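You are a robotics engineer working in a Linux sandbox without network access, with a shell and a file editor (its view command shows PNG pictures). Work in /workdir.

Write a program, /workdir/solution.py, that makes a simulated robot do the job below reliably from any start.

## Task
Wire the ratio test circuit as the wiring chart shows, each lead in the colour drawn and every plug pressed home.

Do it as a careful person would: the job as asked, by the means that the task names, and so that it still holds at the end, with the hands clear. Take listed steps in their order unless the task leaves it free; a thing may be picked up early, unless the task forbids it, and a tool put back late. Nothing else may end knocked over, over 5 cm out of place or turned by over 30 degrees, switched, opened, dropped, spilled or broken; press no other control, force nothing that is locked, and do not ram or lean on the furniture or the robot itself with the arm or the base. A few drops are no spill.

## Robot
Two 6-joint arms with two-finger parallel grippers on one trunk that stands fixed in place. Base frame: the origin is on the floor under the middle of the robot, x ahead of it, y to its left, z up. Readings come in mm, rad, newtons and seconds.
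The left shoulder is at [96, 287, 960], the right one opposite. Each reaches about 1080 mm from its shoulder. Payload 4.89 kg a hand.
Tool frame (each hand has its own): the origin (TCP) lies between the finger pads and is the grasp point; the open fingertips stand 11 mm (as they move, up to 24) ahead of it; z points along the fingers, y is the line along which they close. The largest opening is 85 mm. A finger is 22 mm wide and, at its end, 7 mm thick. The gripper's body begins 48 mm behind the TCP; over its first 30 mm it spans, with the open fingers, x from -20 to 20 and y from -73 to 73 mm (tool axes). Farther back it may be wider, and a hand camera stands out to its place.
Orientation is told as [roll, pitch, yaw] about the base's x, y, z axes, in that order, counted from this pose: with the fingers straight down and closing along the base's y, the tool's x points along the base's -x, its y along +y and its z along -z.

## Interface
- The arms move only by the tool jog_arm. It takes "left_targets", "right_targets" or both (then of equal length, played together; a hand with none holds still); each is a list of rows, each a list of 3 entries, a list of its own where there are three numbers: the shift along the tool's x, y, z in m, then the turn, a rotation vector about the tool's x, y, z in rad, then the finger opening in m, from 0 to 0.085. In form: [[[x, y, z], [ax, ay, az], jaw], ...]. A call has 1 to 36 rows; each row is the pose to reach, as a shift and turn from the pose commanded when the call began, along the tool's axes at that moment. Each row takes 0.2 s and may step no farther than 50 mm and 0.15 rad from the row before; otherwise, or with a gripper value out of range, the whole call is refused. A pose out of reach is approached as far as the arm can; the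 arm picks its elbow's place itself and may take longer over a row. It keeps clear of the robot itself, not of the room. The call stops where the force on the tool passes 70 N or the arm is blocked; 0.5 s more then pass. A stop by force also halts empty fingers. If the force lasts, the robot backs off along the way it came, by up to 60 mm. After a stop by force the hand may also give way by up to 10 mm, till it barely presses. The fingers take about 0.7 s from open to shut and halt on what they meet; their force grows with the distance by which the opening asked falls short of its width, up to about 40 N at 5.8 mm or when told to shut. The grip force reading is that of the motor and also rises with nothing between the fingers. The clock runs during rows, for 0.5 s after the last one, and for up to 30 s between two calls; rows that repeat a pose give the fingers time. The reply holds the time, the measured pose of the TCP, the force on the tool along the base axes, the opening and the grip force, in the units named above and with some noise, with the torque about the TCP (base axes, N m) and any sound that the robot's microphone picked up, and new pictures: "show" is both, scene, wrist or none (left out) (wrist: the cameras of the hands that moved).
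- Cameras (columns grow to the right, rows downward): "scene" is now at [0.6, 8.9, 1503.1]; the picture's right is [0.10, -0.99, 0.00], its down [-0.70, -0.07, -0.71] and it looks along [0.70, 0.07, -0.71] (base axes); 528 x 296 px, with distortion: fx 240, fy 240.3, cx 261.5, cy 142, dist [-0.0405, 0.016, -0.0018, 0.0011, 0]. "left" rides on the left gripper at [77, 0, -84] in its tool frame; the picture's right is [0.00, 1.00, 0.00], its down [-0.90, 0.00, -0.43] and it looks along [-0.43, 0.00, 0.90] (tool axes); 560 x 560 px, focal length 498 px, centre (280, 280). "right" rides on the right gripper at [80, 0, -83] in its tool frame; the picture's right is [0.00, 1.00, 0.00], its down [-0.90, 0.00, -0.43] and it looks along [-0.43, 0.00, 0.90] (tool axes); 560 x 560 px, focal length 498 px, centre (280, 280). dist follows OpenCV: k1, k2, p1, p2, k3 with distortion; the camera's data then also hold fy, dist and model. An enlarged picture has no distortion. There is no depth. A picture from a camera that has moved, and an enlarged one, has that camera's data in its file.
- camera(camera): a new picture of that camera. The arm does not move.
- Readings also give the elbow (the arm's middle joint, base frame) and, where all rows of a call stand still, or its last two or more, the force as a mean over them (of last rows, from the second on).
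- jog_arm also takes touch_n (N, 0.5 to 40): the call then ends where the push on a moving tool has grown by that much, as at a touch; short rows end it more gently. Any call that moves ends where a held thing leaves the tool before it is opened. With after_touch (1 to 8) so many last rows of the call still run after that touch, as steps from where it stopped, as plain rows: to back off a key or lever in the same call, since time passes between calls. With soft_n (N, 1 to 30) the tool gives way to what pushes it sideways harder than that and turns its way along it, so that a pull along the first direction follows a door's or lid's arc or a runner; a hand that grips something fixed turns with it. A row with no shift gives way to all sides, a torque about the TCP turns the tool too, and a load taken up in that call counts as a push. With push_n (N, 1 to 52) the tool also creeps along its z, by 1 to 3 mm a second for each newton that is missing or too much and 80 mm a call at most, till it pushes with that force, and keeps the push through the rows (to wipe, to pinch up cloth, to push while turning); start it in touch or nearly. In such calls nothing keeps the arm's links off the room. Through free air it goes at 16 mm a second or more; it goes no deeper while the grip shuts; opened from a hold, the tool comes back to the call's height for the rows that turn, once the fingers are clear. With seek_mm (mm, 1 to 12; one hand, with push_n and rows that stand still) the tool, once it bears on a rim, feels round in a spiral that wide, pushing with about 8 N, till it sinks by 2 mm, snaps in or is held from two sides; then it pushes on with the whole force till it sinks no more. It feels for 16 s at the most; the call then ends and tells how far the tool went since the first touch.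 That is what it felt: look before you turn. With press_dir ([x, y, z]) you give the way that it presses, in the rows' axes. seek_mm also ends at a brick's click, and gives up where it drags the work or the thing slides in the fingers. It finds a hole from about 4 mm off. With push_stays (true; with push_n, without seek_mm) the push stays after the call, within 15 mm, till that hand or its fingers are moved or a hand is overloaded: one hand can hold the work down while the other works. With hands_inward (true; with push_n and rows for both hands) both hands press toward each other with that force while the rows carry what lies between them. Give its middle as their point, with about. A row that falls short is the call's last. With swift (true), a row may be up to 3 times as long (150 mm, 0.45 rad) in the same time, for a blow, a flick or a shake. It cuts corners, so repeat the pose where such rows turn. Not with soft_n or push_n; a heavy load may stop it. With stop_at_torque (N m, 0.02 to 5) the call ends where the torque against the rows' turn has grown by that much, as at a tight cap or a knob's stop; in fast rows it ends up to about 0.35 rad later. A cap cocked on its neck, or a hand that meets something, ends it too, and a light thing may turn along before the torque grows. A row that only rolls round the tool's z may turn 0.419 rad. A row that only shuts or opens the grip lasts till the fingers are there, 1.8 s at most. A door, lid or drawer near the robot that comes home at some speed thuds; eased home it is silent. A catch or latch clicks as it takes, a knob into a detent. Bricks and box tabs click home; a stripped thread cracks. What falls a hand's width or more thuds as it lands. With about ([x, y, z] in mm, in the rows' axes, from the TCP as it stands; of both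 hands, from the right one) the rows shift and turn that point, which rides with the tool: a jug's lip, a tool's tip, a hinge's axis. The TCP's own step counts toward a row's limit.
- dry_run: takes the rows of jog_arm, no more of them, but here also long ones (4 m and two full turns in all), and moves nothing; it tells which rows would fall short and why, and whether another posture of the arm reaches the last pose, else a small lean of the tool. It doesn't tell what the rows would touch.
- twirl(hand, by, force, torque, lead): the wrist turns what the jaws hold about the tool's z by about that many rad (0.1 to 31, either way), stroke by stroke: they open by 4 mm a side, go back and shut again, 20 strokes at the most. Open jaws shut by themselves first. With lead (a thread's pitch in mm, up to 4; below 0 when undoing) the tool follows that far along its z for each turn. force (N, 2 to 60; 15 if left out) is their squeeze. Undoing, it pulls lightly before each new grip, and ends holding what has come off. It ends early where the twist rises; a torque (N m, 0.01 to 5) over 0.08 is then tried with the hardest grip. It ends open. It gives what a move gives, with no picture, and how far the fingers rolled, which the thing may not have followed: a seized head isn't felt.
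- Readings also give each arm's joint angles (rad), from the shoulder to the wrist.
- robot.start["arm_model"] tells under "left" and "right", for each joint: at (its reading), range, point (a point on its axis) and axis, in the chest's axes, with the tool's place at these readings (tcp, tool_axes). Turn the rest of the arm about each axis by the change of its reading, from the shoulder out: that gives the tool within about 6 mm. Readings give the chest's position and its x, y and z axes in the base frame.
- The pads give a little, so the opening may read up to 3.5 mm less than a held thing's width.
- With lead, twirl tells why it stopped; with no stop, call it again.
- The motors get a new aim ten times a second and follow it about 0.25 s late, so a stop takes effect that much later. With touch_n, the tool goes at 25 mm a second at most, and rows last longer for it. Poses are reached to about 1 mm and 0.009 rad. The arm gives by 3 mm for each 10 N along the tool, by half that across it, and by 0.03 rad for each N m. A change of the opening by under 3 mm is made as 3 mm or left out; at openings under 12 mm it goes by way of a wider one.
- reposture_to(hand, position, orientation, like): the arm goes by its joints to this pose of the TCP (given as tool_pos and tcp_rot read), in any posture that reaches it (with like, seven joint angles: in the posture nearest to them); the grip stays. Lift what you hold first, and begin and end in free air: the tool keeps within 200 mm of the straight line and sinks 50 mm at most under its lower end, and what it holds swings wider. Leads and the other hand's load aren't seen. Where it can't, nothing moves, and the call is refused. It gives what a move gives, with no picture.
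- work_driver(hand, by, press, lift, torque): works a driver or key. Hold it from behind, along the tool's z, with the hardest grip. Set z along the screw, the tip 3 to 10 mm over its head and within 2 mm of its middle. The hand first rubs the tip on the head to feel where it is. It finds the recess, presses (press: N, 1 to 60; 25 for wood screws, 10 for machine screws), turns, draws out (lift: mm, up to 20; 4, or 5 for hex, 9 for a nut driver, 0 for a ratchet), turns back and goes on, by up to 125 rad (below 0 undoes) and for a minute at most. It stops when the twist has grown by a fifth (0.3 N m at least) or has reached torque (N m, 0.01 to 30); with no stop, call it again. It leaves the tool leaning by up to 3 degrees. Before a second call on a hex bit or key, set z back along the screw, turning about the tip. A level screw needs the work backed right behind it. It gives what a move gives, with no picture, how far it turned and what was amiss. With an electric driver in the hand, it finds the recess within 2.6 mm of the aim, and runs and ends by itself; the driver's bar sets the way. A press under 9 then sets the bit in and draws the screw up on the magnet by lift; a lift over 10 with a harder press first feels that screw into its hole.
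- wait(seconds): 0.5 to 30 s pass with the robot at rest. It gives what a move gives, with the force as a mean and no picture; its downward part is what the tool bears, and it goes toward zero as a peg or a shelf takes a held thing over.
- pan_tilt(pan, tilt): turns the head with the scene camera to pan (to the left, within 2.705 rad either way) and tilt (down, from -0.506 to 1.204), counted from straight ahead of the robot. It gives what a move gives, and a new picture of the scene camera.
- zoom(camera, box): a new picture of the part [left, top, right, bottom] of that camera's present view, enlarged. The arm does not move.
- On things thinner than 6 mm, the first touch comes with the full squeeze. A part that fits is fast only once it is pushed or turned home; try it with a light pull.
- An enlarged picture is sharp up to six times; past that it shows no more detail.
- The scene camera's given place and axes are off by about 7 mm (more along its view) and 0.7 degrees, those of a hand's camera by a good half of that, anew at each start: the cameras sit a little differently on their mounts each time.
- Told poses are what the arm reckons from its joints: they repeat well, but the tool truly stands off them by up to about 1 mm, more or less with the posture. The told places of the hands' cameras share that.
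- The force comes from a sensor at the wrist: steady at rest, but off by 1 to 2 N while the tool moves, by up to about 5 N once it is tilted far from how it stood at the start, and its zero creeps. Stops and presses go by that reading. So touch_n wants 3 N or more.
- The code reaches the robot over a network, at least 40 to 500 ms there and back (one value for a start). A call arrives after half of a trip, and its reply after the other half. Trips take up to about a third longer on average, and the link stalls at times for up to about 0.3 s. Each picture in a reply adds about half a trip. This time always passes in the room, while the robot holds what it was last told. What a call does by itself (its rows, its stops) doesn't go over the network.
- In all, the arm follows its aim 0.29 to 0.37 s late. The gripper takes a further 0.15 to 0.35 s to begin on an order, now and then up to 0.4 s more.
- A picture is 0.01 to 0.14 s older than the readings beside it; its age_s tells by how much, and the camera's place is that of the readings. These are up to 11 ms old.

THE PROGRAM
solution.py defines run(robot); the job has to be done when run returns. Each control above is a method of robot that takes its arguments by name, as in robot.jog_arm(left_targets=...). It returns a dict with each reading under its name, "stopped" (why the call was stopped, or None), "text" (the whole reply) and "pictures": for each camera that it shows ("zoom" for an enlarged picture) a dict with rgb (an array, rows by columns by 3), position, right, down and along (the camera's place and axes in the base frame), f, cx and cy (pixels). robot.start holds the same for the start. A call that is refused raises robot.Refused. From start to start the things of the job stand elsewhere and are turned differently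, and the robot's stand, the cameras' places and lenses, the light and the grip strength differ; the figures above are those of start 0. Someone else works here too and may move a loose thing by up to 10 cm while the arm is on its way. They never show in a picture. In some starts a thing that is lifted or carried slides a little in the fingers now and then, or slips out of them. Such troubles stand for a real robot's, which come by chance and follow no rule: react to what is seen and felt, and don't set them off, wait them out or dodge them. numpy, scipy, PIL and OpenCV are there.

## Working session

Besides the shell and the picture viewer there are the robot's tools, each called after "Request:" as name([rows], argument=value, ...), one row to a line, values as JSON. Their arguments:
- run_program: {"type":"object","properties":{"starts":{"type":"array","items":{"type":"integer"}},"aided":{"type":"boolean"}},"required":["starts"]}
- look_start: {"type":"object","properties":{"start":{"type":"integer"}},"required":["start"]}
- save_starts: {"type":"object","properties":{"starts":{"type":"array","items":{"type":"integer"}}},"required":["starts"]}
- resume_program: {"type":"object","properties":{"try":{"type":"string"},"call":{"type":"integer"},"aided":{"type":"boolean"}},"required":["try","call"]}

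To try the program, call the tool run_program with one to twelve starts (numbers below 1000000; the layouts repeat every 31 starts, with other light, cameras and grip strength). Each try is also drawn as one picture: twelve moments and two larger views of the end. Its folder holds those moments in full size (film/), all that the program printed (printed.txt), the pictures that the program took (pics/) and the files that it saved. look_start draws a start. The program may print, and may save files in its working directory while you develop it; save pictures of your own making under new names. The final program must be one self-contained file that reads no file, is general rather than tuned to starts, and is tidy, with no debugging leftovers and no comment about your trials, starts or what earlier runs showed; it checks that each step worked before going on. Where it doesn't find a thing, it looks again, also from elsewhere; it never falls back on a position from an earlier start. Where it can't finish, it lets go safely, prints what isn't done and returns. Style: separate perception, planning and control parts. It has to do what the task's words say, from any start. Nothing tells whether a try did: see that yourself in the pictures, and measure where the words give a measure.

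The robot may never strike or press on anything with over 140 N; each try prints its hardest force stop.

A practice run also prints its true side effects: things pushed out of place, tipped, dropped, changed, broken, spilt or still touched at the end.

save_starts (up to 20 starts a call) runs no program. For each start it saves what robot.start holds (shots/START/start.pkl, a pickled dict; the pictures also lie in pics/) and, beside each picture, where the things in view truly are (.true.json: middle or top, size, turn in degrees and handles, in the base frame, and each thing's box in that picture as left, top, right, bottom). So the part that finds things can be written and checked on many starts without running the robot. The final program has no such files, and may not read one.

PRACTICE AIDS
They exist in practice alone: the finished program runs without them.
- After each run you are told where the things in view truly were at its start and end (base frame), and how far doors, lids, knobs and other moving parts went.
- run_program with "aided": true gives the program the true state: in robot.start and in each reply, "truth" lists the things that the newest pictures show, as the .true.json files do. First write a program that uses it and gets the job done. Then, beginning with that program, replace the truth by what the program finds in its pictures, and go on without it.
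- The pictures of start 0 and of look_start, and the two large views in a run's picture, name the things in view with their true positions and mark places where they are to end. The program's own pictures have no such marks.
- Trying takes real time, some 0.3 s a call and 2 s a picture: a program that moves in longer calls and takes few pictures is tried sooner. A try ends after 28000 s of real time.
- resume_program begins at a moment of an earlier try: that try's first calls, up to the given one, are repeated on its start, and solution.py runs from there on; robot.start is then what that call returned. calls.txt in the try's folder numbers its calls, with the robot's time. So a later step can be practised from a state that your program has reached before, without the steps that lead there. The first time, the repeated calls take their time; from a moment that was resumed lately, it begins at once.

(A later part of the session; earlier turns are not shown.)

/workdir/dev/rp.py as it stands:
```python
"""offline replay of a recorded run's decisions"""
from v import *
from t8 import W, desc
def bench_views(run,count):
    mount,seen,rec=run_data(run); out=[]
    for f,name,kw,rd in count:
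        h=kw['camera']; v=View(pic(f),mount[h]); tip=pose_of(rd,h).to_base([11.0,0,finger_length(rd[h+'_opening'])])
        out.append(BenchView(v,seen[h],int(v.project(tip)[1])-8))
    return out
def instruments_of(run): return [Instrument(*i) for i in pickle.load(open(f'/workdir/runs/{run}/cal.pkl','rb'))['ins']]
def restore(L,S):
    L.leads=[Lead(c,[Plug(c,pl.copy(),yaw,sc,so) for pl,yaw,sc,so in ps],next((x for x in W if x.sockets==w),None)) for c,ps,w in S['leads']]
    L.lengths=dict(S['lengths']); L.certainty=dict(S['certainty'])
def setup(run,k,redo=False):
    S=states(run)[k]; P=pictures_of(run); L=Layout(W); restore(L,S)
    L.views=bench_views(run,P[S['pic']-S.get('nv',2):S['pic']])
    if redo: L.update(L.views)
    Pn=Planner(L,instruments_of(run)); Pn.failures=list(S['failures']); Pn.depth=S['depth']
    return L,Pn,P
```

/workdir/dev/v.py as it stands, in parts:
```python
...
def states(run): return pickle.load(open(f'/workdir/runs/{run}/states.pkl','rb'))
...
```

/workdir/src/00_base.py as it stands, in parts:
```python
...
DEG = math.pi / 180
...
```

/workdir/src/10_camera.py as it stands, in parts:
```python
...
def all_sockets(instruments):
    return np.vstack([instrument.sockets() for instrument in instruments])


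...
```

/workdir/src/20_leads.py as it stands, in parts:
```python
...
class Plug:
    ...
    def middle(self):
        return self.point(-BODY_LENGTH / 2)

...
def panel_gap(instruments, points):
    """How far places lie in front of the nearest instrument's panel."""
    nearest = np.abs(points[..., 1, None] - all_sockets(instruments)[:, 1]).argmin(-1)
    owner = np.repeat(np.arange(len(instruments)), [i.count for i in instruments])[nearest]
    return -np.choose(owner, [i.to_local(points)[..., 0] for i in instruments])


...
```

View /workdir/tmp/v.png

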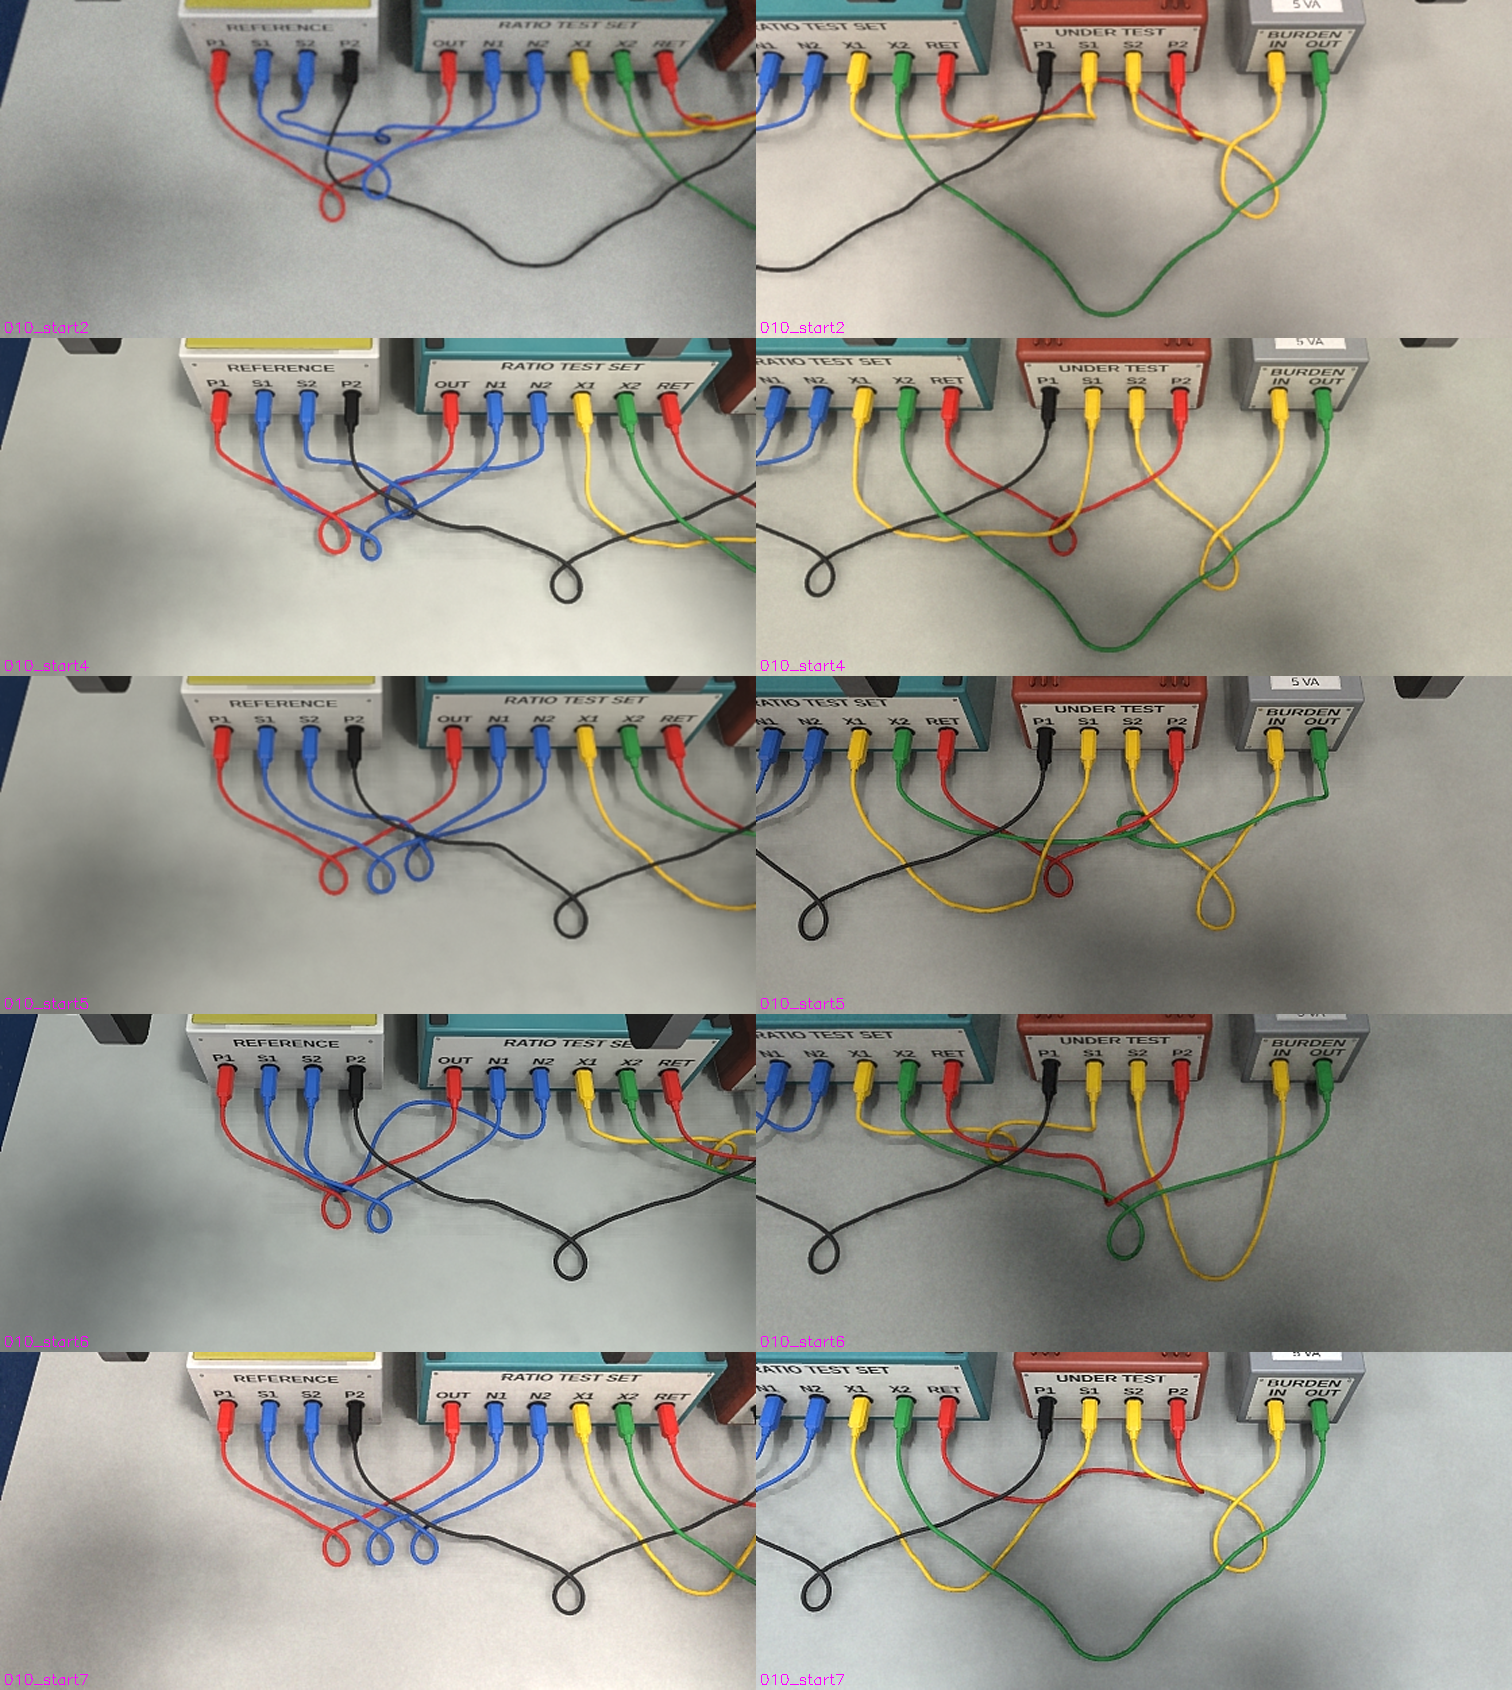

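```bash
cd /workdir/dev && python3 v.py 010_start2 -c 4 -z 0.72 p55 p58 p61 p64 p107 p110 p113 p120 p123 010_start5 p59 p65 p71 p97 p100 p103 p104 010_start6 p24 p78 p79 p82 p85 010_start7 p27 p35 p42
```

```text
(no output)
```

View /workdir/tmp/v.png

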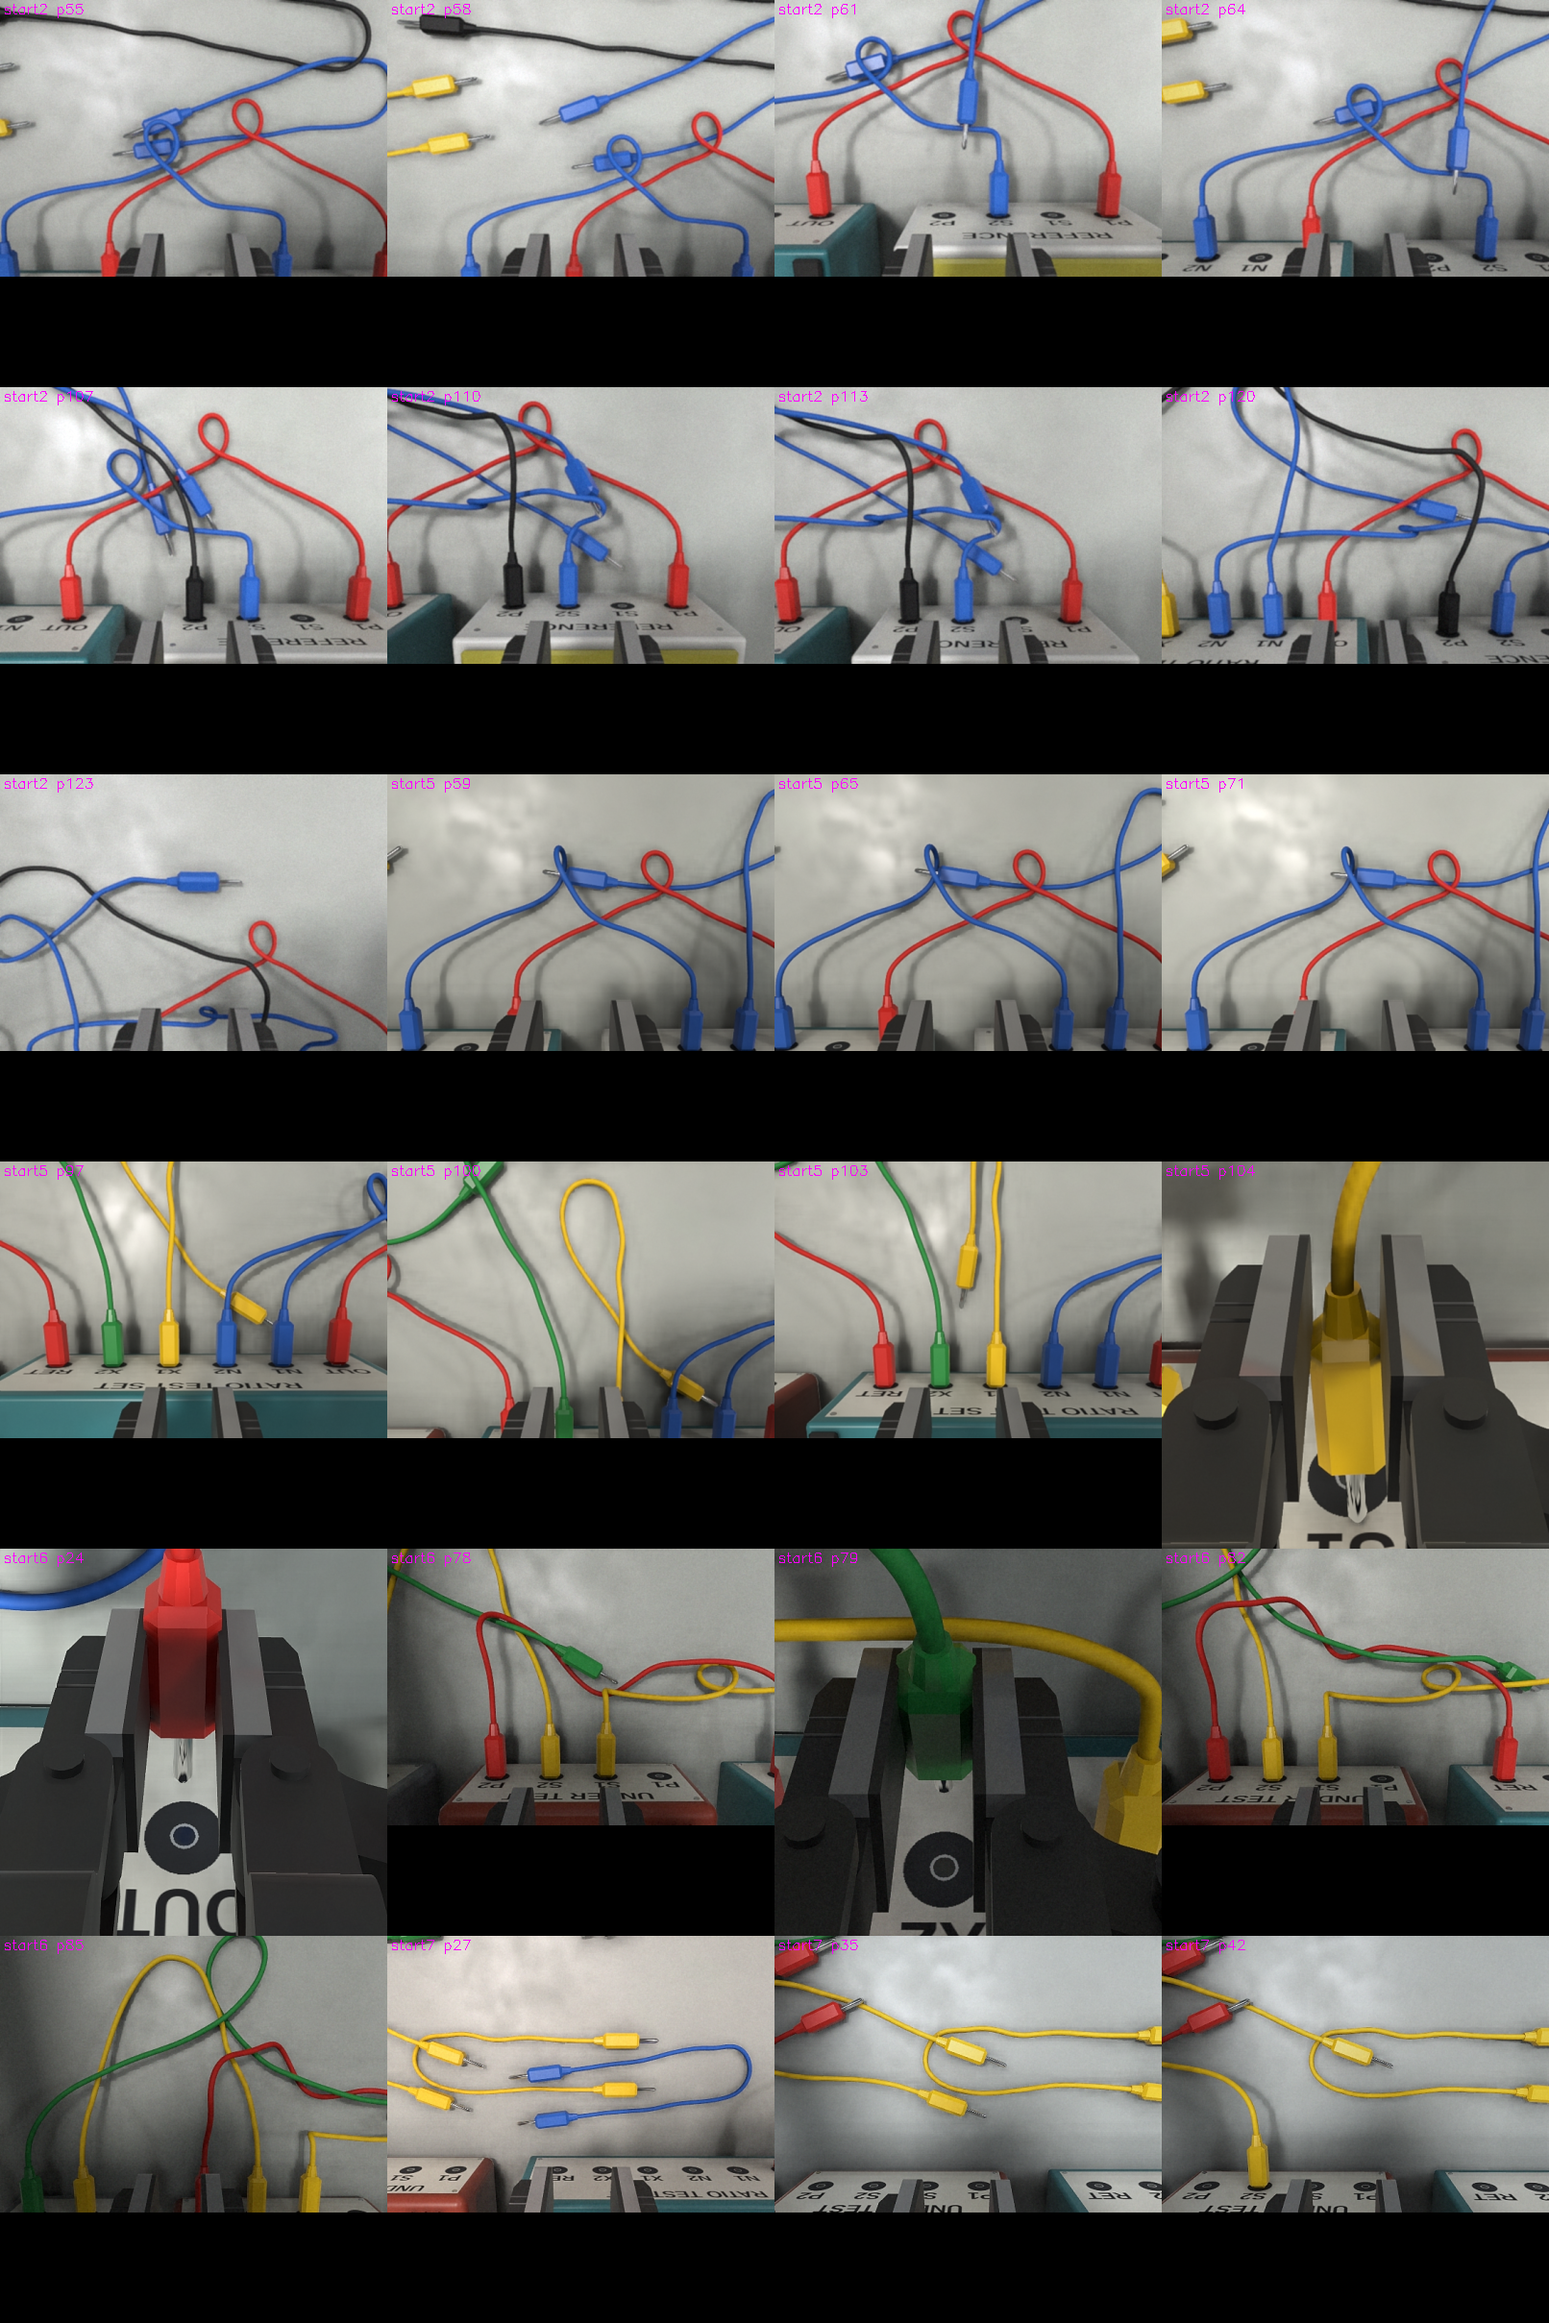

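```bash
cd /workdir/dev && cat > t15.py <<'EOF'
from rp import *
rows=[]
for run in sys.argv[1:]:
    SS=states(run); ins=instruments_of(run); so=all_sockets(ins)
    for k,(S,N) in enumerate(zip(SS,SS[1:])):
        st=S['step']
        if not st or st['socket'] is None: continue
        for (c,ps,w),(c2,qs,w2) in zip(S['leads'],N['leads']):
            if w is None and w2 is not None and len(ps)==2 and len(qs)==2:
                A,B=sorted([Plug(c,*p) for p in ps],key=lambda p:np.linalg.norm(p.middle-st['place'])); Q=[Plug(c,*q) for q in qs if q[3] is None]
                if not Q: continue
                Q=Q[0]; s=so[st['socket']]; sg=np.sign(math.sin(A.yaw))   # +y' = the way the pins point
                g=lambda p:(round(float(panel_gap(ins,p.middle))),round(sg*(p.middle[1]-s[1])),round(sg*p.yaw/DEG))
                other=so[[x for x in w2 if x!=st['socket']][0]]
                rows.append((c in('black','green'),g(A)[1],f"{run[9:]:>2} {c[:3]} s{st['socket']:<2} {'bend' if sg*(other[1]-s[1])>0 else 'pin '} {'out' if g(A)[0]>g(B)[0] else 'in '} plug{g(A)} twin{g(B)} -> {g(Q)}  next c{N['step']['desc'].split('cost ')[1].split()[0]} {N['step']['desc'][:3]}"))
for r in sorted(rows): print(r[2])
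EOF
python3 t15.py 009_start0 009_start3 010_start{1,2,4,5,6,7}
```

```text
 2 red s9  pin  in  plug(117, -219, 93) twin(160, -227, 97) -> (206, -195, 155)  next c0.0 red
 7 red s9  pin  in  plug(129, -210, 115) twin(161, -223, 111) -> (224, -162, 118)  next c11.3 red
 1 blu s1  pin  out plug(269, -189, 153) twin(170, -110, 96) -> (33, 23, 24)  next c13.8 blu
 3 red s9  pin  out plug(180, -179, 75) twin(139, -193, 74) -> (83, -174, -45)  next c9.3 red
 6 red s9  pin  in  plug(180, -161, 75) twin(224, -146, 82) -> (257, -18, 118)  next c11.2 red
 0 red s9  pin  in  plug(124, -119, 21) twin(140, -151, -12) -> (129, -134, -66)  next c0.0 red
 4 yel s7  pin  out plug(189, -68, 96) twin(145, -63, 97) -> (97, -48, -21)  next c0.0 yel
 0 yel s7  pin  out plug(192, -33, 106) twin(150, -20, 106) -> (49, 50, 52)  next c16.6 yel
 5 yel s7  pin  out plug(167, -15, 117) twin(133, 4, 121) -> (39, 57, -136)  next c0.0 gre
 2 yel s7  pin  out plug(166, 13, 100) twin(123, 21, 99) -> (54, 53, 54)  next c12.9 yel
 3 yel s7  pin  out plug(162, 19, 56) twin(138, -1, 63) -> (100, 50, 64)  next c0.2 yel
 5 red s13 bend out plug(171, 24, 90) twin(128, 24, 90) -> (67, 64, 66)  next c4.2 red
 2 yel s12 pin  in  plug(95, 30, 99) twin(138, 23, 99) -> (140, 25, 81)  next c0.0 yel
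 1 red s13 bend out plug(160, 33, 100) twin(117, 40, 99) -> (85, 73, 77)  next c0.0 red
 6 yel s7  pin  out plug(177, 46, 82) twin(134, 40, 82) -> (101, 78, 87)  next c0.3 yel
 7 yel s12 pin  in  plug(59, 55, 69) twin(100, 70, 69) -> (100, 70, 69)  next c12.6 yel
 1 red s0  bend in  plug(128, 61, 63) twin(211, 52, 48) -> (207, 58, 58)  next c18.6 red
 4 red s13 bend out plug(170, 62, 108) twin(128, 76, 108) -> (128, 76, 108)  next c0.0 red
 0 blu s1  bend out plug(207, 75, 105) twin(146, 103, 103) -> (136, 99, 90)  next c0.0 blu
 4 blu s6  pin  out plug(100, 89, 99) twin(56, 96, 99) -> (63, 74, 84)  next c2.0 blu
 4 yel s14 bend out plug(93, 96, 113) twin(52, 112, 113) -> (66, 77, 69)  next c0.8 yel
 5 blu s6  pin  in  plug(51, 103, 82) twin(95, 107, 82) -> (94, 107, 74)  next c3.2 blu
 5 blu s1  bend out plug(169, 112, 97) twin(127, 127, 99) -> (128, 127, 99)  next c3.1 blu
 2 blu s6  pin  out plug(76, 115, 82) twin(33, 110, 82) -> (53, 77, 61)  next c3.5 blu
 1 yel s14 bend out plug(73, 116, 93) twin(31, 121, 87) -> (59, 68, 61)  next c2.0 yel
 6 blu s1  bend out plug(183, 128, 84) twin(139, 124, 84) -> (143, 103, 92)  next c0.0 blu
 3 yel s14 bend out plug(86, 134, 84) twin(42, 129, 82) -> (72, 71, 69)  next c0.0 yel
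 7 blu s1  bend out plug(177, 134, 66) twin(135, 122, 67) -> (136, 121, 69)  next c7.7 blu
 0 yel s14 bend in  plug(59, 136, 70) twin(100, 151, 70) -> (108, 116, 64)  next c0.0 yel
 3 blu s6  pin  out plug(82, 136, 75) twin(40, 124, 74) -> (66, 75, 69)  next c0.0 blu
 6 yel s14 bend in  plug(66, 143, 70) twin(108, 157, 72) -> (115, 110, 56)  next c0.0 yel
 5 yel s14 bend out plug(76, 145, 108) twin(34, 158, 108) -> (67, 77, 75)  next c2.0 yel
 7 red s0  bend out plug(81, 150, 92) twin(36, 151, 90) -> (71, 72, 67)  next c0.0 red
 4 red s0  bend out plug(84, 156, 100) twin(41, 164, 100) -> (65, 68, 78)  next c2.0 red
 2 red s0  bend out plug(72, 163, 92) twin(28, 165, 92) -> (72, 69, 67)  next c0.0 red
 1 yel s11 bend out plug(162, 169, 93) twin(118, 172, 93) -> (131, 102, 75)  next c0.0 yel
 4 blu s1  bend out plug(160, 170, 86) twin(125, 168, 93) -> (126, 121, 82)  next c0.0 blu
 3 blu s1  bend out plug(220, 171, 87) twin(186, 165, 96) -> (183, 124, 111)  next c0.0 blu
 0 blu s6  pin  out plug(84, 172, 61) twin(45, 151, 61) -> (88, 78, 74)  next c0.0 blu
 3 red s0  bend out plug(79, 175, 106) twin(37, 188, 106) -> (73, 84, 75)  next c0.0 red
 0 red s0  bend out plug(77, 176, 67) twin(16, 134, 63) -> (59, 96, 57)  next c0.7 red
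 5 red s0  bend out plug(84, 183, 93) twin(39, 186, 93) -> (75, 74, 64)  next c0.0 red
 7 yel s11 bend in  plug(66, 184, 86) twin(110, 186, 90) -> (113, 137, 54)  next c0.0 yel
 1 blu s6  pin  out plug(68, 188, 87) twin(24, 185, 86) -> (73, 73, 69)  next c0.0 blu
 6 red s0  bend out plug(85, 190, 94) twin(41, 194, 96) -> (78, 80, 69)  next c0.0 red
 2 blu s5  bend out plug(142, 235, 108) twin(43, 200, 59) -> (89, 125, 74)  next c15.2 blu
 6 blu s2  bend out plug(87, 301, 52) twin(51, 277, 54) -> (65, 208, 64)  next c0.0 blu
 7 blu s2  bend out plug(84, 344, 82) twin(40, 338, 82) -> (105, 93, 82)  next c3.7 blu
 7 gre s8  pin  out plug(253, -200, 110) twin(198, -219, 115) -> (91, -141, 12)  next c12.4 gre
 2 bla s10 pin  out plug(253, -196, 96) twin(209, -194, 94) -> (143, -158, 126)  next c0.0 bla
 4 gre s8  pin  out plug(268, -138, 88) twin(224, -139, 87) -> (162, -138, 21)  next c0.4 gre
 0 gre s8  pin  out plug(230, -137, 92) twin(185, -136, 88) -> (162, -132, 30)  next c0.2 gre
 2 gre s8  pin  out plug(249, -135, 84) twin(206, -140, 77) -> (145, -155, -8)  next c0.0 gre
 3 gre s8  pin  out plug(260, -91, 93) twin(153, -134, 90) -> (153, -133, 90)  next c4.7 gre
 5 gre s8  pin  out plug(262, -91, 95) twin(218, -87, 95) -> (201, -59, 134)  next c16.1 yel
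 0 bla s3  bend out plug(261, 158, 69) twin(220, 142, 69) -> (216, 144, 80)  next c0.0 bla
 4 bla s3  bend out plug(255, 170, 103) twin(212, 182, 99) -> (212, 182, 94)  next c0.0 bla
 3 bla s3  bend out plug(260, 236, 64) twin(224, 215, 57) -> (213, 207, 51)  next c0.0 bla
 6 bla s3  bend out plug(247, 251, 87) twin(202, 248, 87) -> (202, 244, 80)  next c0.0 bla
 7 bla s3  bend out plug(249, 253, 75) twin(205, 238, 74) -> (205, 237, 74)  next c0.0 bla
 5 bla s3  bend out plug(264, 257, 88) twin(122, 306, 82) -> (127, 292, 78)  next c3.3 bla
 6 gre s15 bend out plug(263, 280, 87) twin(81, 194, 66) -> (81, 194, 64)  next c2.7 gre
```

```bash
cd /workdir && wc -l src/*.py && cat build.sh && cat src/00_base.py && cat src/70_work.py
```

```text
  112 src/00_base.py
  209 src/10_camera.py
  127 src/15_chart.py
  367 src/20_leads.py
   96 src/25_held.py
   36 src/30_reach.py
  185 src/35_grasp.py
  239 src/40_plan.py
  103 src/50_arm.py
  127 src/60_job.py
  275 src/70_work.py
 1876 total
#!/bin/bash
# build.sh [extra files...]: concatenates the sources into solution.py
cd /workdir; cat src/*.py "$@" > solution.py; python3 -m py_compile solution.py
"""Wire the ratio test circuit as the wiring chart shows.

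The file has three parts: perception (pictures -> sockets, chart, plugs, cords),
planning (which plug next, and how to take it) and control (the arms and the job's loop).
Lengths are in mm, angles in rad, forces in N, places in the robot's base frame.
"""
import functools
import itertools
import math
from dataclasses import dataclass, field

import cv2
import numpy as np
from scipy import ndimage
from scipy.optimize import least_squares
from scipy.sparse import csr_matrix
from scipy.sparse.csgraph import dijkstra
from scipy.spatial.transform import Rotation

# ======================================================================================
# Sizes of the parts, and geometry
# ======================================================================================

HANDS = ("left", "right")
SIDE = {"left": 1.0, "right": -1.0}
UP = np.array([0.0, 0.0, 1.0])
DEG = math.pi / 180

SOCKET_COUNTS = (4, 6, 4, 2)        # per instrument, from left to right as on the chart
SOCKET_PITCH = 40.0
SOCKET_DISC = 18.0                  # diameter of the dark disc round a socket
SOCKET_RING = 3.0                   # radius of the bright ring round its hole
SOCKET_HEIGHT = 40.0                # above the bench

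# A plug's place is the middle of its body's front face; its own x axis runs along the pin.
BODY_LENGTH = 32.0
BODY_HALF = 6.5
CHAMFER = 2.5
PIN_LENGTH = 18.0
TAIL_END = 40.0                     # the strain relief ends this far behind the front face
RELIEF_RADII = (3.75, 3.05)         # near its middle and at its end
CORD_RADIUS = 2.0


def other_hand(hand):
    return HANDS[1 - HANDS.index(hand)]


def unit(v):
    return np.asarray(v, float) / np.linalg.norm(v)


def wrap(angle):
    return (angle + math.pi) % (2 * math.pi) - math.pi


def heading(yaw):
    return np.array([math.cos(yaw), math.sin(yaw), 0.0])


def turn(axis, angle):
    """Rotation matrix about the x (0), y (1) or z (2) axis."""
    c, s = math.cos(angle), math.sin(angle)
    i, j = (axis + 1) % 3, (axis + 2) % 3
    m = np.eye(3)
    m[i, i], m[i, j], m[j, i], m[j, j] = c, -s, s, c
    return m


TOOL_DOWN = np.diag([-1.0, 1.0, -1.0])


@dataclass
class Pose:
    """A hand's pose: yaw is where its camera faces, tilt leans the fingertips forward,
    roll leans them to the left."""
    pos: np.ndarray
    yaw: float = 0.0
    tilt: float = 0.0
    roll: float = 0.0

    def __post_init__(self):
        self.pos = np.array(self.pos, float)

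    @property
    def axes(self):
        return turn(2, self.yaw) @ turn(0, self.roll) @ turn(1, -self.tilt) @ TOOL_DOWN

    @staticmethod
    def from_axes(pos, axes):
        yaw, roll, pitch = Rotation.from_matrix(axes @ TOOL_DOWN).as_euler("ZXY")
        return Pose(pos, yaw, -pitch, roll)

    def shifted(self, shift):
        return Pose(self.pos + shift, self.yaw, self.tilt, self.roll)

    def to_base(self, points):
        return self.pos + np.asarray(points, float) @ self.axes.T

    def placing(self, tool_point, place):
        """The pose with these angles that puts a point of the tool at a place."""
        return Pose(place - self.axes @ tool_point, self.yaw, self.tilt, self.roll)


def arc_lengths(line):
    return np.r_[0, np.cumsum(np.linalg.norm(np.diff(line, axis=0), axis=1))]


def box_corners(xs, ys, zs):
    return np.array(list(itertools.product(xs, ys, zs)), float)


# ======================================================================================
# Control: taking, moving and seating plugs, and the job as a whole
# ======================================================================================

class Setback(Exception):
    """A step did not work; the bench is looked over again."""


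def rest_of(path, start, here):
    """The poses of a path that lie ahead of a hand that stopped on it."""
    gaps = []
    for a, b in zip([start] + path, path):
        way = b.pos - a.pos
        share = np.clip((here.pos - a.pos) @ way / max(way @ way, 1e-6), 0, 1)
        gaps.append(np.linalg.norm(a.pos + share * way - here.pos))
    return path[int(np.argmin(gaps)):]


class Worker:
    """Carries out the planner's steps with one hand at a time."""
    CARRY = 68.0                    # this high over the bench, fingertips pass over seated plugs
    CLEAR = 175.0                   # this high, the TCP may move anywhere
    STANDOFF = 20.0                 # of the pin from the panel, for the last look
    MOST_PULL = 8.0
    MOST_PUSH = 50.0
    HAND_BOX = (145, 275, 415, 545)

    def __init__(self, arms, lookout, layout, planner):
        self.arms, self.lookout, self.layout, self.planner = arms, lookout, layout, planner

    def at_height(self, pose, height):
        return pose.shifted(UP * (self.lookout.bench + height - pose.pos[2]))

    def perform(self, step):
        try:
            if step.plug.socket is not None:
                self.press_again(step)
            else:
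                self.look_again(step)
                self.take(step.hand, step.grasp)
                if step.socket is None:
                    self.shift(step)
                else:
                    self.seat(step)
        except Setback as setback:
            print(f"{step.plug.colour} plug: {setback}")
            self.planner.failures.append((step.grasp.part, step.grasp.place))
        self.let_go(step.hand)

    def look_again(self, step):
        """Checks the step's grasp on a close picture, and corrects it."""
        grasp, old = step.grasp, step.plug
        view = self.lookout.close_up(step.hand, grasp.place, grasp.opening)
        if grasp.part == "cord":
            found = view.cord_near(old.colour, grasp.place, grasp.pose.yaw)
            better = found and self.planner.grasps(view, old).for_cord(step.hand, *found, grasp.arc)
        else:
            near = [plug for plug in view.plugs(old.colour, self.layout.seated)
                    if np.linalg.norm(plug.middle - old.middle) < 9]
            if not near:
                raise Setback("it is no longer there")
            old.place, old.yaw = near[0].place, near[0].yaw
            planner = self.planner.grasps(view, old)
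            better = (planner.for_shifting if step.socket is None else planner.for_seating)(step.hand)
        if not better:
            raise Setback("there is no room for the fingers")
        step.grasp = better

    def close_on(self, hand, grasp):
        """Comes down from above, gently at the end, and shuts the fingers."""
        arms, pose = self.arms, grasp.pose
        away = np.array([-10.0, 0.0, 0.0]) * (self.planner.gap(pose.pos) < 80)
        stopped = arms.move(hand, self.at_height(pose.shifted(away), self.CLEAR), pose.shifted(away + UP * 50),
                            jaw=grasp.opening, hold=1)
        stopped = stopped or arms.move(hand, pose.shifted(UP * 18), step=12, touch_n=6, hold=1)
        if stopped:
            raise Setback("something is in the hand's way")
        if grasp.part == "cord":
            arms.move(hand, pose.shifted(UP * 5), pose.shifted(UP * -2.5), step=2.5, touch_n=3, loaded=True)
            arms.move(hand, arms.pose(hand).shifted(UP * 0.4), hold=1, loaded=True)
        else:
            arms.move(hand, pose, step=4, touch_n=5, hold=1, loaded=True)
        if arms.pose(hand).pos[2] > pose.pos[2] + 2.5:
            raise Setback("the fingers did not get down beside it")
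        width = arms.grip(hand, 0.0)
        least, most = {"body": (11.5, 15.2), "end": (1.5, 15.2), "cord": (1.2, 5.5)}[grasp.part]
        if not least < width < most:
            arms.grip(hand, grasp.opening)
            raise Setback(f"the fingers shut to {width:.1f} mm")

    def take(self, hand, grasp):
        self.close_on(hand, grasp)
        pose = self.arms.aim[hand]
        self.carry(hand, pose.shifted(UP * 3), pose.shifted(UP * 3 + grasp.slide),
                   pose.shifted(UP * 18 + grasp.slide), self.lifted(pose.shifted(grasp.slide)))

    def lifted(self, pose):
        """At the carrying height, and far enough from the panels to turn."""
        pose = self.at_height(pose, self.CARRY + finger_length(13.0))
        return pose.shifted((-max(0.0, 70 - self.planner.gap(pose.pos)), 0, 0))

    def carry(self, hand, *path, hold=0):
        """Moves what the hand holds, gently enough to notice a cord that catches; one may come free again."""
        arms, path = self.arms, list(path)
        for _ in range(3):
            start = arms.aim[hand]
            stopped = arms.move(hand, *path, step=14.0, touch_n=self.MOST_PULL, hold=hold)
            if not arms.holds(hand):
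                raise Setback("it slipped out")
            if not stopped:
                return
            path = rest_of(path, start, arms.aim[hand])
        raise Setback("it is caught on something")

    def shift(self, step):
        end = moved_pose(step.grasp, step.shift, step.twist)
        self.carry(step.hand, self.at_height(end, self.CARRY + finger_length(13.0)), end.shifted(UP * 18))
        self.arms.move(step.hand, end.shifted(UP * 1.5), step=4, touch_n=4)
        self.arms.grip(step.hand, self.arms.opening(step.hand) + 7.0)

    def put_back(self, step):
        """Lays the plug that was meant for a socket down on a free place."""
        hand, pose = step.hand, self.arms.aim[step.hand]
        low = pose_over(pose.pos, pose.yaw, pose.tilt, 0.0, 13.0, self.lookout.bench + HIGH_TIPS)
        held = Grasp(low, 20.0, 0.0, "body", np.r_[pose.pos[:2], self.lookout.bench + BODY_HALF])
        step.plug.place, step.plug.yaw = held.place + 18.0 * heading(pose.yaw), pose.yaw
        spot = self.planner.shifting(step.lead, step.plug, hand, held, step.plug.point(np.array([0.0, -TAIL_END])))
        if spot is not None:
            self.carry(hand, self.lifted(pose))
            self.shift(spot)

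    def let_go(self, hand):
        """Sets down whatever the hand still holds, opens it and takes it up out of the way."""
        arms = self.arms
        if arms.holds(hand):
            pose = arms.pose(hand)
            low = pose_over(pose.pos, pose.yaw, pose.tilt, pose.roll, 13.0, self.lookout.bench + HIGH_TIPS)
            if pose.pos[2] > low.pos[2] + 6:
                arms.move(hand, pose.shifted(UP * (low.pos[2] - pose.pos[2])), step=5, touch_n=4)
        if arms.jaw[hand] == 0.0:
            arms.grip(hand, max(arms.opening(hand) + 7.0, 12.0))
        pose = arms.aim[hand]
        away = np.array([-1.0, 0.0, 0.0]) * (self.planner.gap(pose.pos) < 80)
        if pose.pos[2] < self.lookout.bench + self.CLEAR:
            arms.move(hand, pose.shifted(UP * 20 + 2 * away), self.at_height(pose.shifted(25 * away), self.CLEAR), step=25)

    def seat(self, step):
        hold = Hold((step.plug.place - step.grasp.pose.pos) @ step.grasp.pose.axes * (1, 0, 1), PLUG_TILT)
        aim = Insertion(*self.lookout.socket(step.hand, step.socket), hold)
        over = UP * (self.CARRY + BODY_HALF - SOCKET_HEIGHT)
        try:
            self.carry(step.hand, aim.pose(-45).shifted(over), aim.pose(-self.STANDOFF).shifted(over),
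                       aim.pose(-self.STANDOFF), hold=2)
            self.insert(step, aim)
        except Setback:
            if self.arms.holds(step.hand):
                self.put_back(step)
            raise
        self.release_seated(step.hand)
        step.plug.place, step.plug.yaw, step.plug.socket = self.planner.sockets[step.socket], aim.yaw, step.socket
        step.lead.wire = next(wire for wire in self.layout.wires if step.socket in wire.sockets)
        print(f"{step.plug.colour} plug: seated in socket {step.socket + 1}")

    def insert(self, step, aim):
        """Sights the pin on the socket, enters it and presses the plug home; tries again on a miss."""
        arms, hand = self.arms, step.hand
        for attempt in range(4):
            self.sight(step, aim)
            rest_force = arms.force(hand)
            if self.enter(hand, aim, feel=attempt >= 2) and self.press_home(hand, aim, rest_force):
                return
            arms.move(hand, aim.pose(-self.STANDOFF), step=4, hold=2)
            if not arms.holds(hand):
                raise Setback("it slipped out")
        raise Setback("it did not go into its socket")

    def sight(self, step, aim):
        """Measures how the plug sits in the fingers and where the socket is, in one picture."""
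        view = self.arms.view(step.hand, self.HAND_BOX)
        pose = self.arms.pose(step.hand)
        aim.hold = hold = fit_hold(view, pose, aim.hold)
        if hold.clarity < 0.53 or not shows_colour(view, pose, hold, step.plug.colour):
            raise Setback("it can't be made out between the fingers")
        if not (2 * DEG < hold.tilt < 28 * DEG and hold.place[2] < 30.5
                and clear_of(aim.pose(PIN_LENGTH).to_base(hand_points(13.0)), self.planner.instruments, [], 0.5)):
            raise Setback("it sits badly in the fingers")
        ring = find_ring(view, aim.place, aim.yaw)
        if ring is not None:
            aim.place = ring

    def enter(self, hand, aim, feel):
        """Brings the pin into the socket's mouth, by sight or else by feel; tells whether it went in."""
        arms = self.arms
        if arms.move(hand, aim.pose(-3), step=5, hold=2, touch_n=self.MOST_PULL):
            return False
        if feel:
            arms.move(hand, aim.pose(0), step=1.5, loaded=True)
            arms.move(hand, arms.aim[hand], hold=5, push_n=12, seek_mm=4,
                      press_dir=(heading(aim.yaw) @ arms.aim[hand].axes).tolist())
        else:
            arms.move(hand, aim.pose(5), step=2, hold=2, loaded=True)
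        return aim.depth(arms.pose(hand)) > 2.2

    def press_home(self, hand, aim, rest_force):
        """Pushes on, a few newtons more at a time, until the plug has snapped in."""
        arms, snapped = self.arms, "snap" in self.arms.heard
        start, way = arms.aim[hand], heading(aim.yaw)
        for depth in np.arange(PIN_LENGTH + 2, PIN_LENGTH + 22, 2.0):
            stopped = arms.move(hand, start.shifted((depth - aim.depth(start)) * way), step=2.5, hold=2, loaded=True)
            snapped = snapped or "snap" in arms.heard
            push = (rest_force - arms.force(hand)) @ way
            if stopped or push > self.MOST_PUSH or (snapped and push > 14):
                break
        return snapped

    def release_seated(self, hand):
        """Takes the push off before the fingers open."""
        self.arms.move(hand, self.arms.pose(hand), step=4, hold=1)
        self.arms.grip(hand, 23.0)

    def press_again(self, step):
        """Presses a plug home that has come part way out of its socket."""
        hand, plug, other = step.hand, step.plug, other_hand(step.hand)
        aim = Insertion(*self.lookout.socket(hand, plug.socket))
        step.grasp.pose = aim.pose(PIN_LENGTH - plug.proud)
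        self.arms.move_both({hand: [self.at_height(step.grasp.pose, 2 * self.CLEAR)], other: [parked(other)]})
        self.close_on(hand, step.grasp)
        self.press_home(hand, aim, self.arms.force(hand))
        self.release_seated(hand)
        plug.picture, plug.proud = None, 0.0
        print(f"{plug.colour} plug: pressed home again in socket {plug.socket + 1}")


def wire_up(lookout, layout, planner, worker):
    """Looks over the bench and does one step, again and again, till all is wired or nothing helps."""
    elsewhere = itertools.cycle(Lookout.VIEWPOINTS)
    for _ in range(80):
        views = lookout.survey()
        layout.update(views)
        if layout.wired:
            return
        if not layout.all_found or planner.boldness:
            layout.update(views + lookout.survey(next(elsewhere)), doubtful=planner.boldness > 1)
        step = planner.next_step()
        if step:
            worker.perform(step)
        elif planner.boldness > len(Lookout.VIEWPOINTS):
            return
        planner.boldness = 0 if step else planner.boldness + 1


def run(robot):
    arms = Arms(robot)
    lookout = Lookout(arms)
    try:
        lookout.find_instruments()
        layout = Layout(lookout.read_chart())
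        lookout.calibrate()
    except (Trouble, robot.Refused) as trouble:
        print(f"Nothing is wired: {trouble}.")
        return
    planner = Planner(layout, lookout.instruments)
    worker = Worker(arms, lookout, layout, planner)
    try:
        wire_up(lookout, layout, planner, worker)
    except robot.Refused as refusal:
        print(f"A move was refused: {refusal}")
    for hand in HANDS:
        worker.let_go(hand)
    arms.move_both({hand: [parked(hand)] for hand in HANDS})
    home = [plug.socket for plug in layout.seated if not plug.proud]
    for wire in layout.wires:
        for socket in wire.sockets:
            if socket not in home:
                print(f"Not done: socket {socket + 1} from the left has no {wire.colour} plug pressed home.")
```

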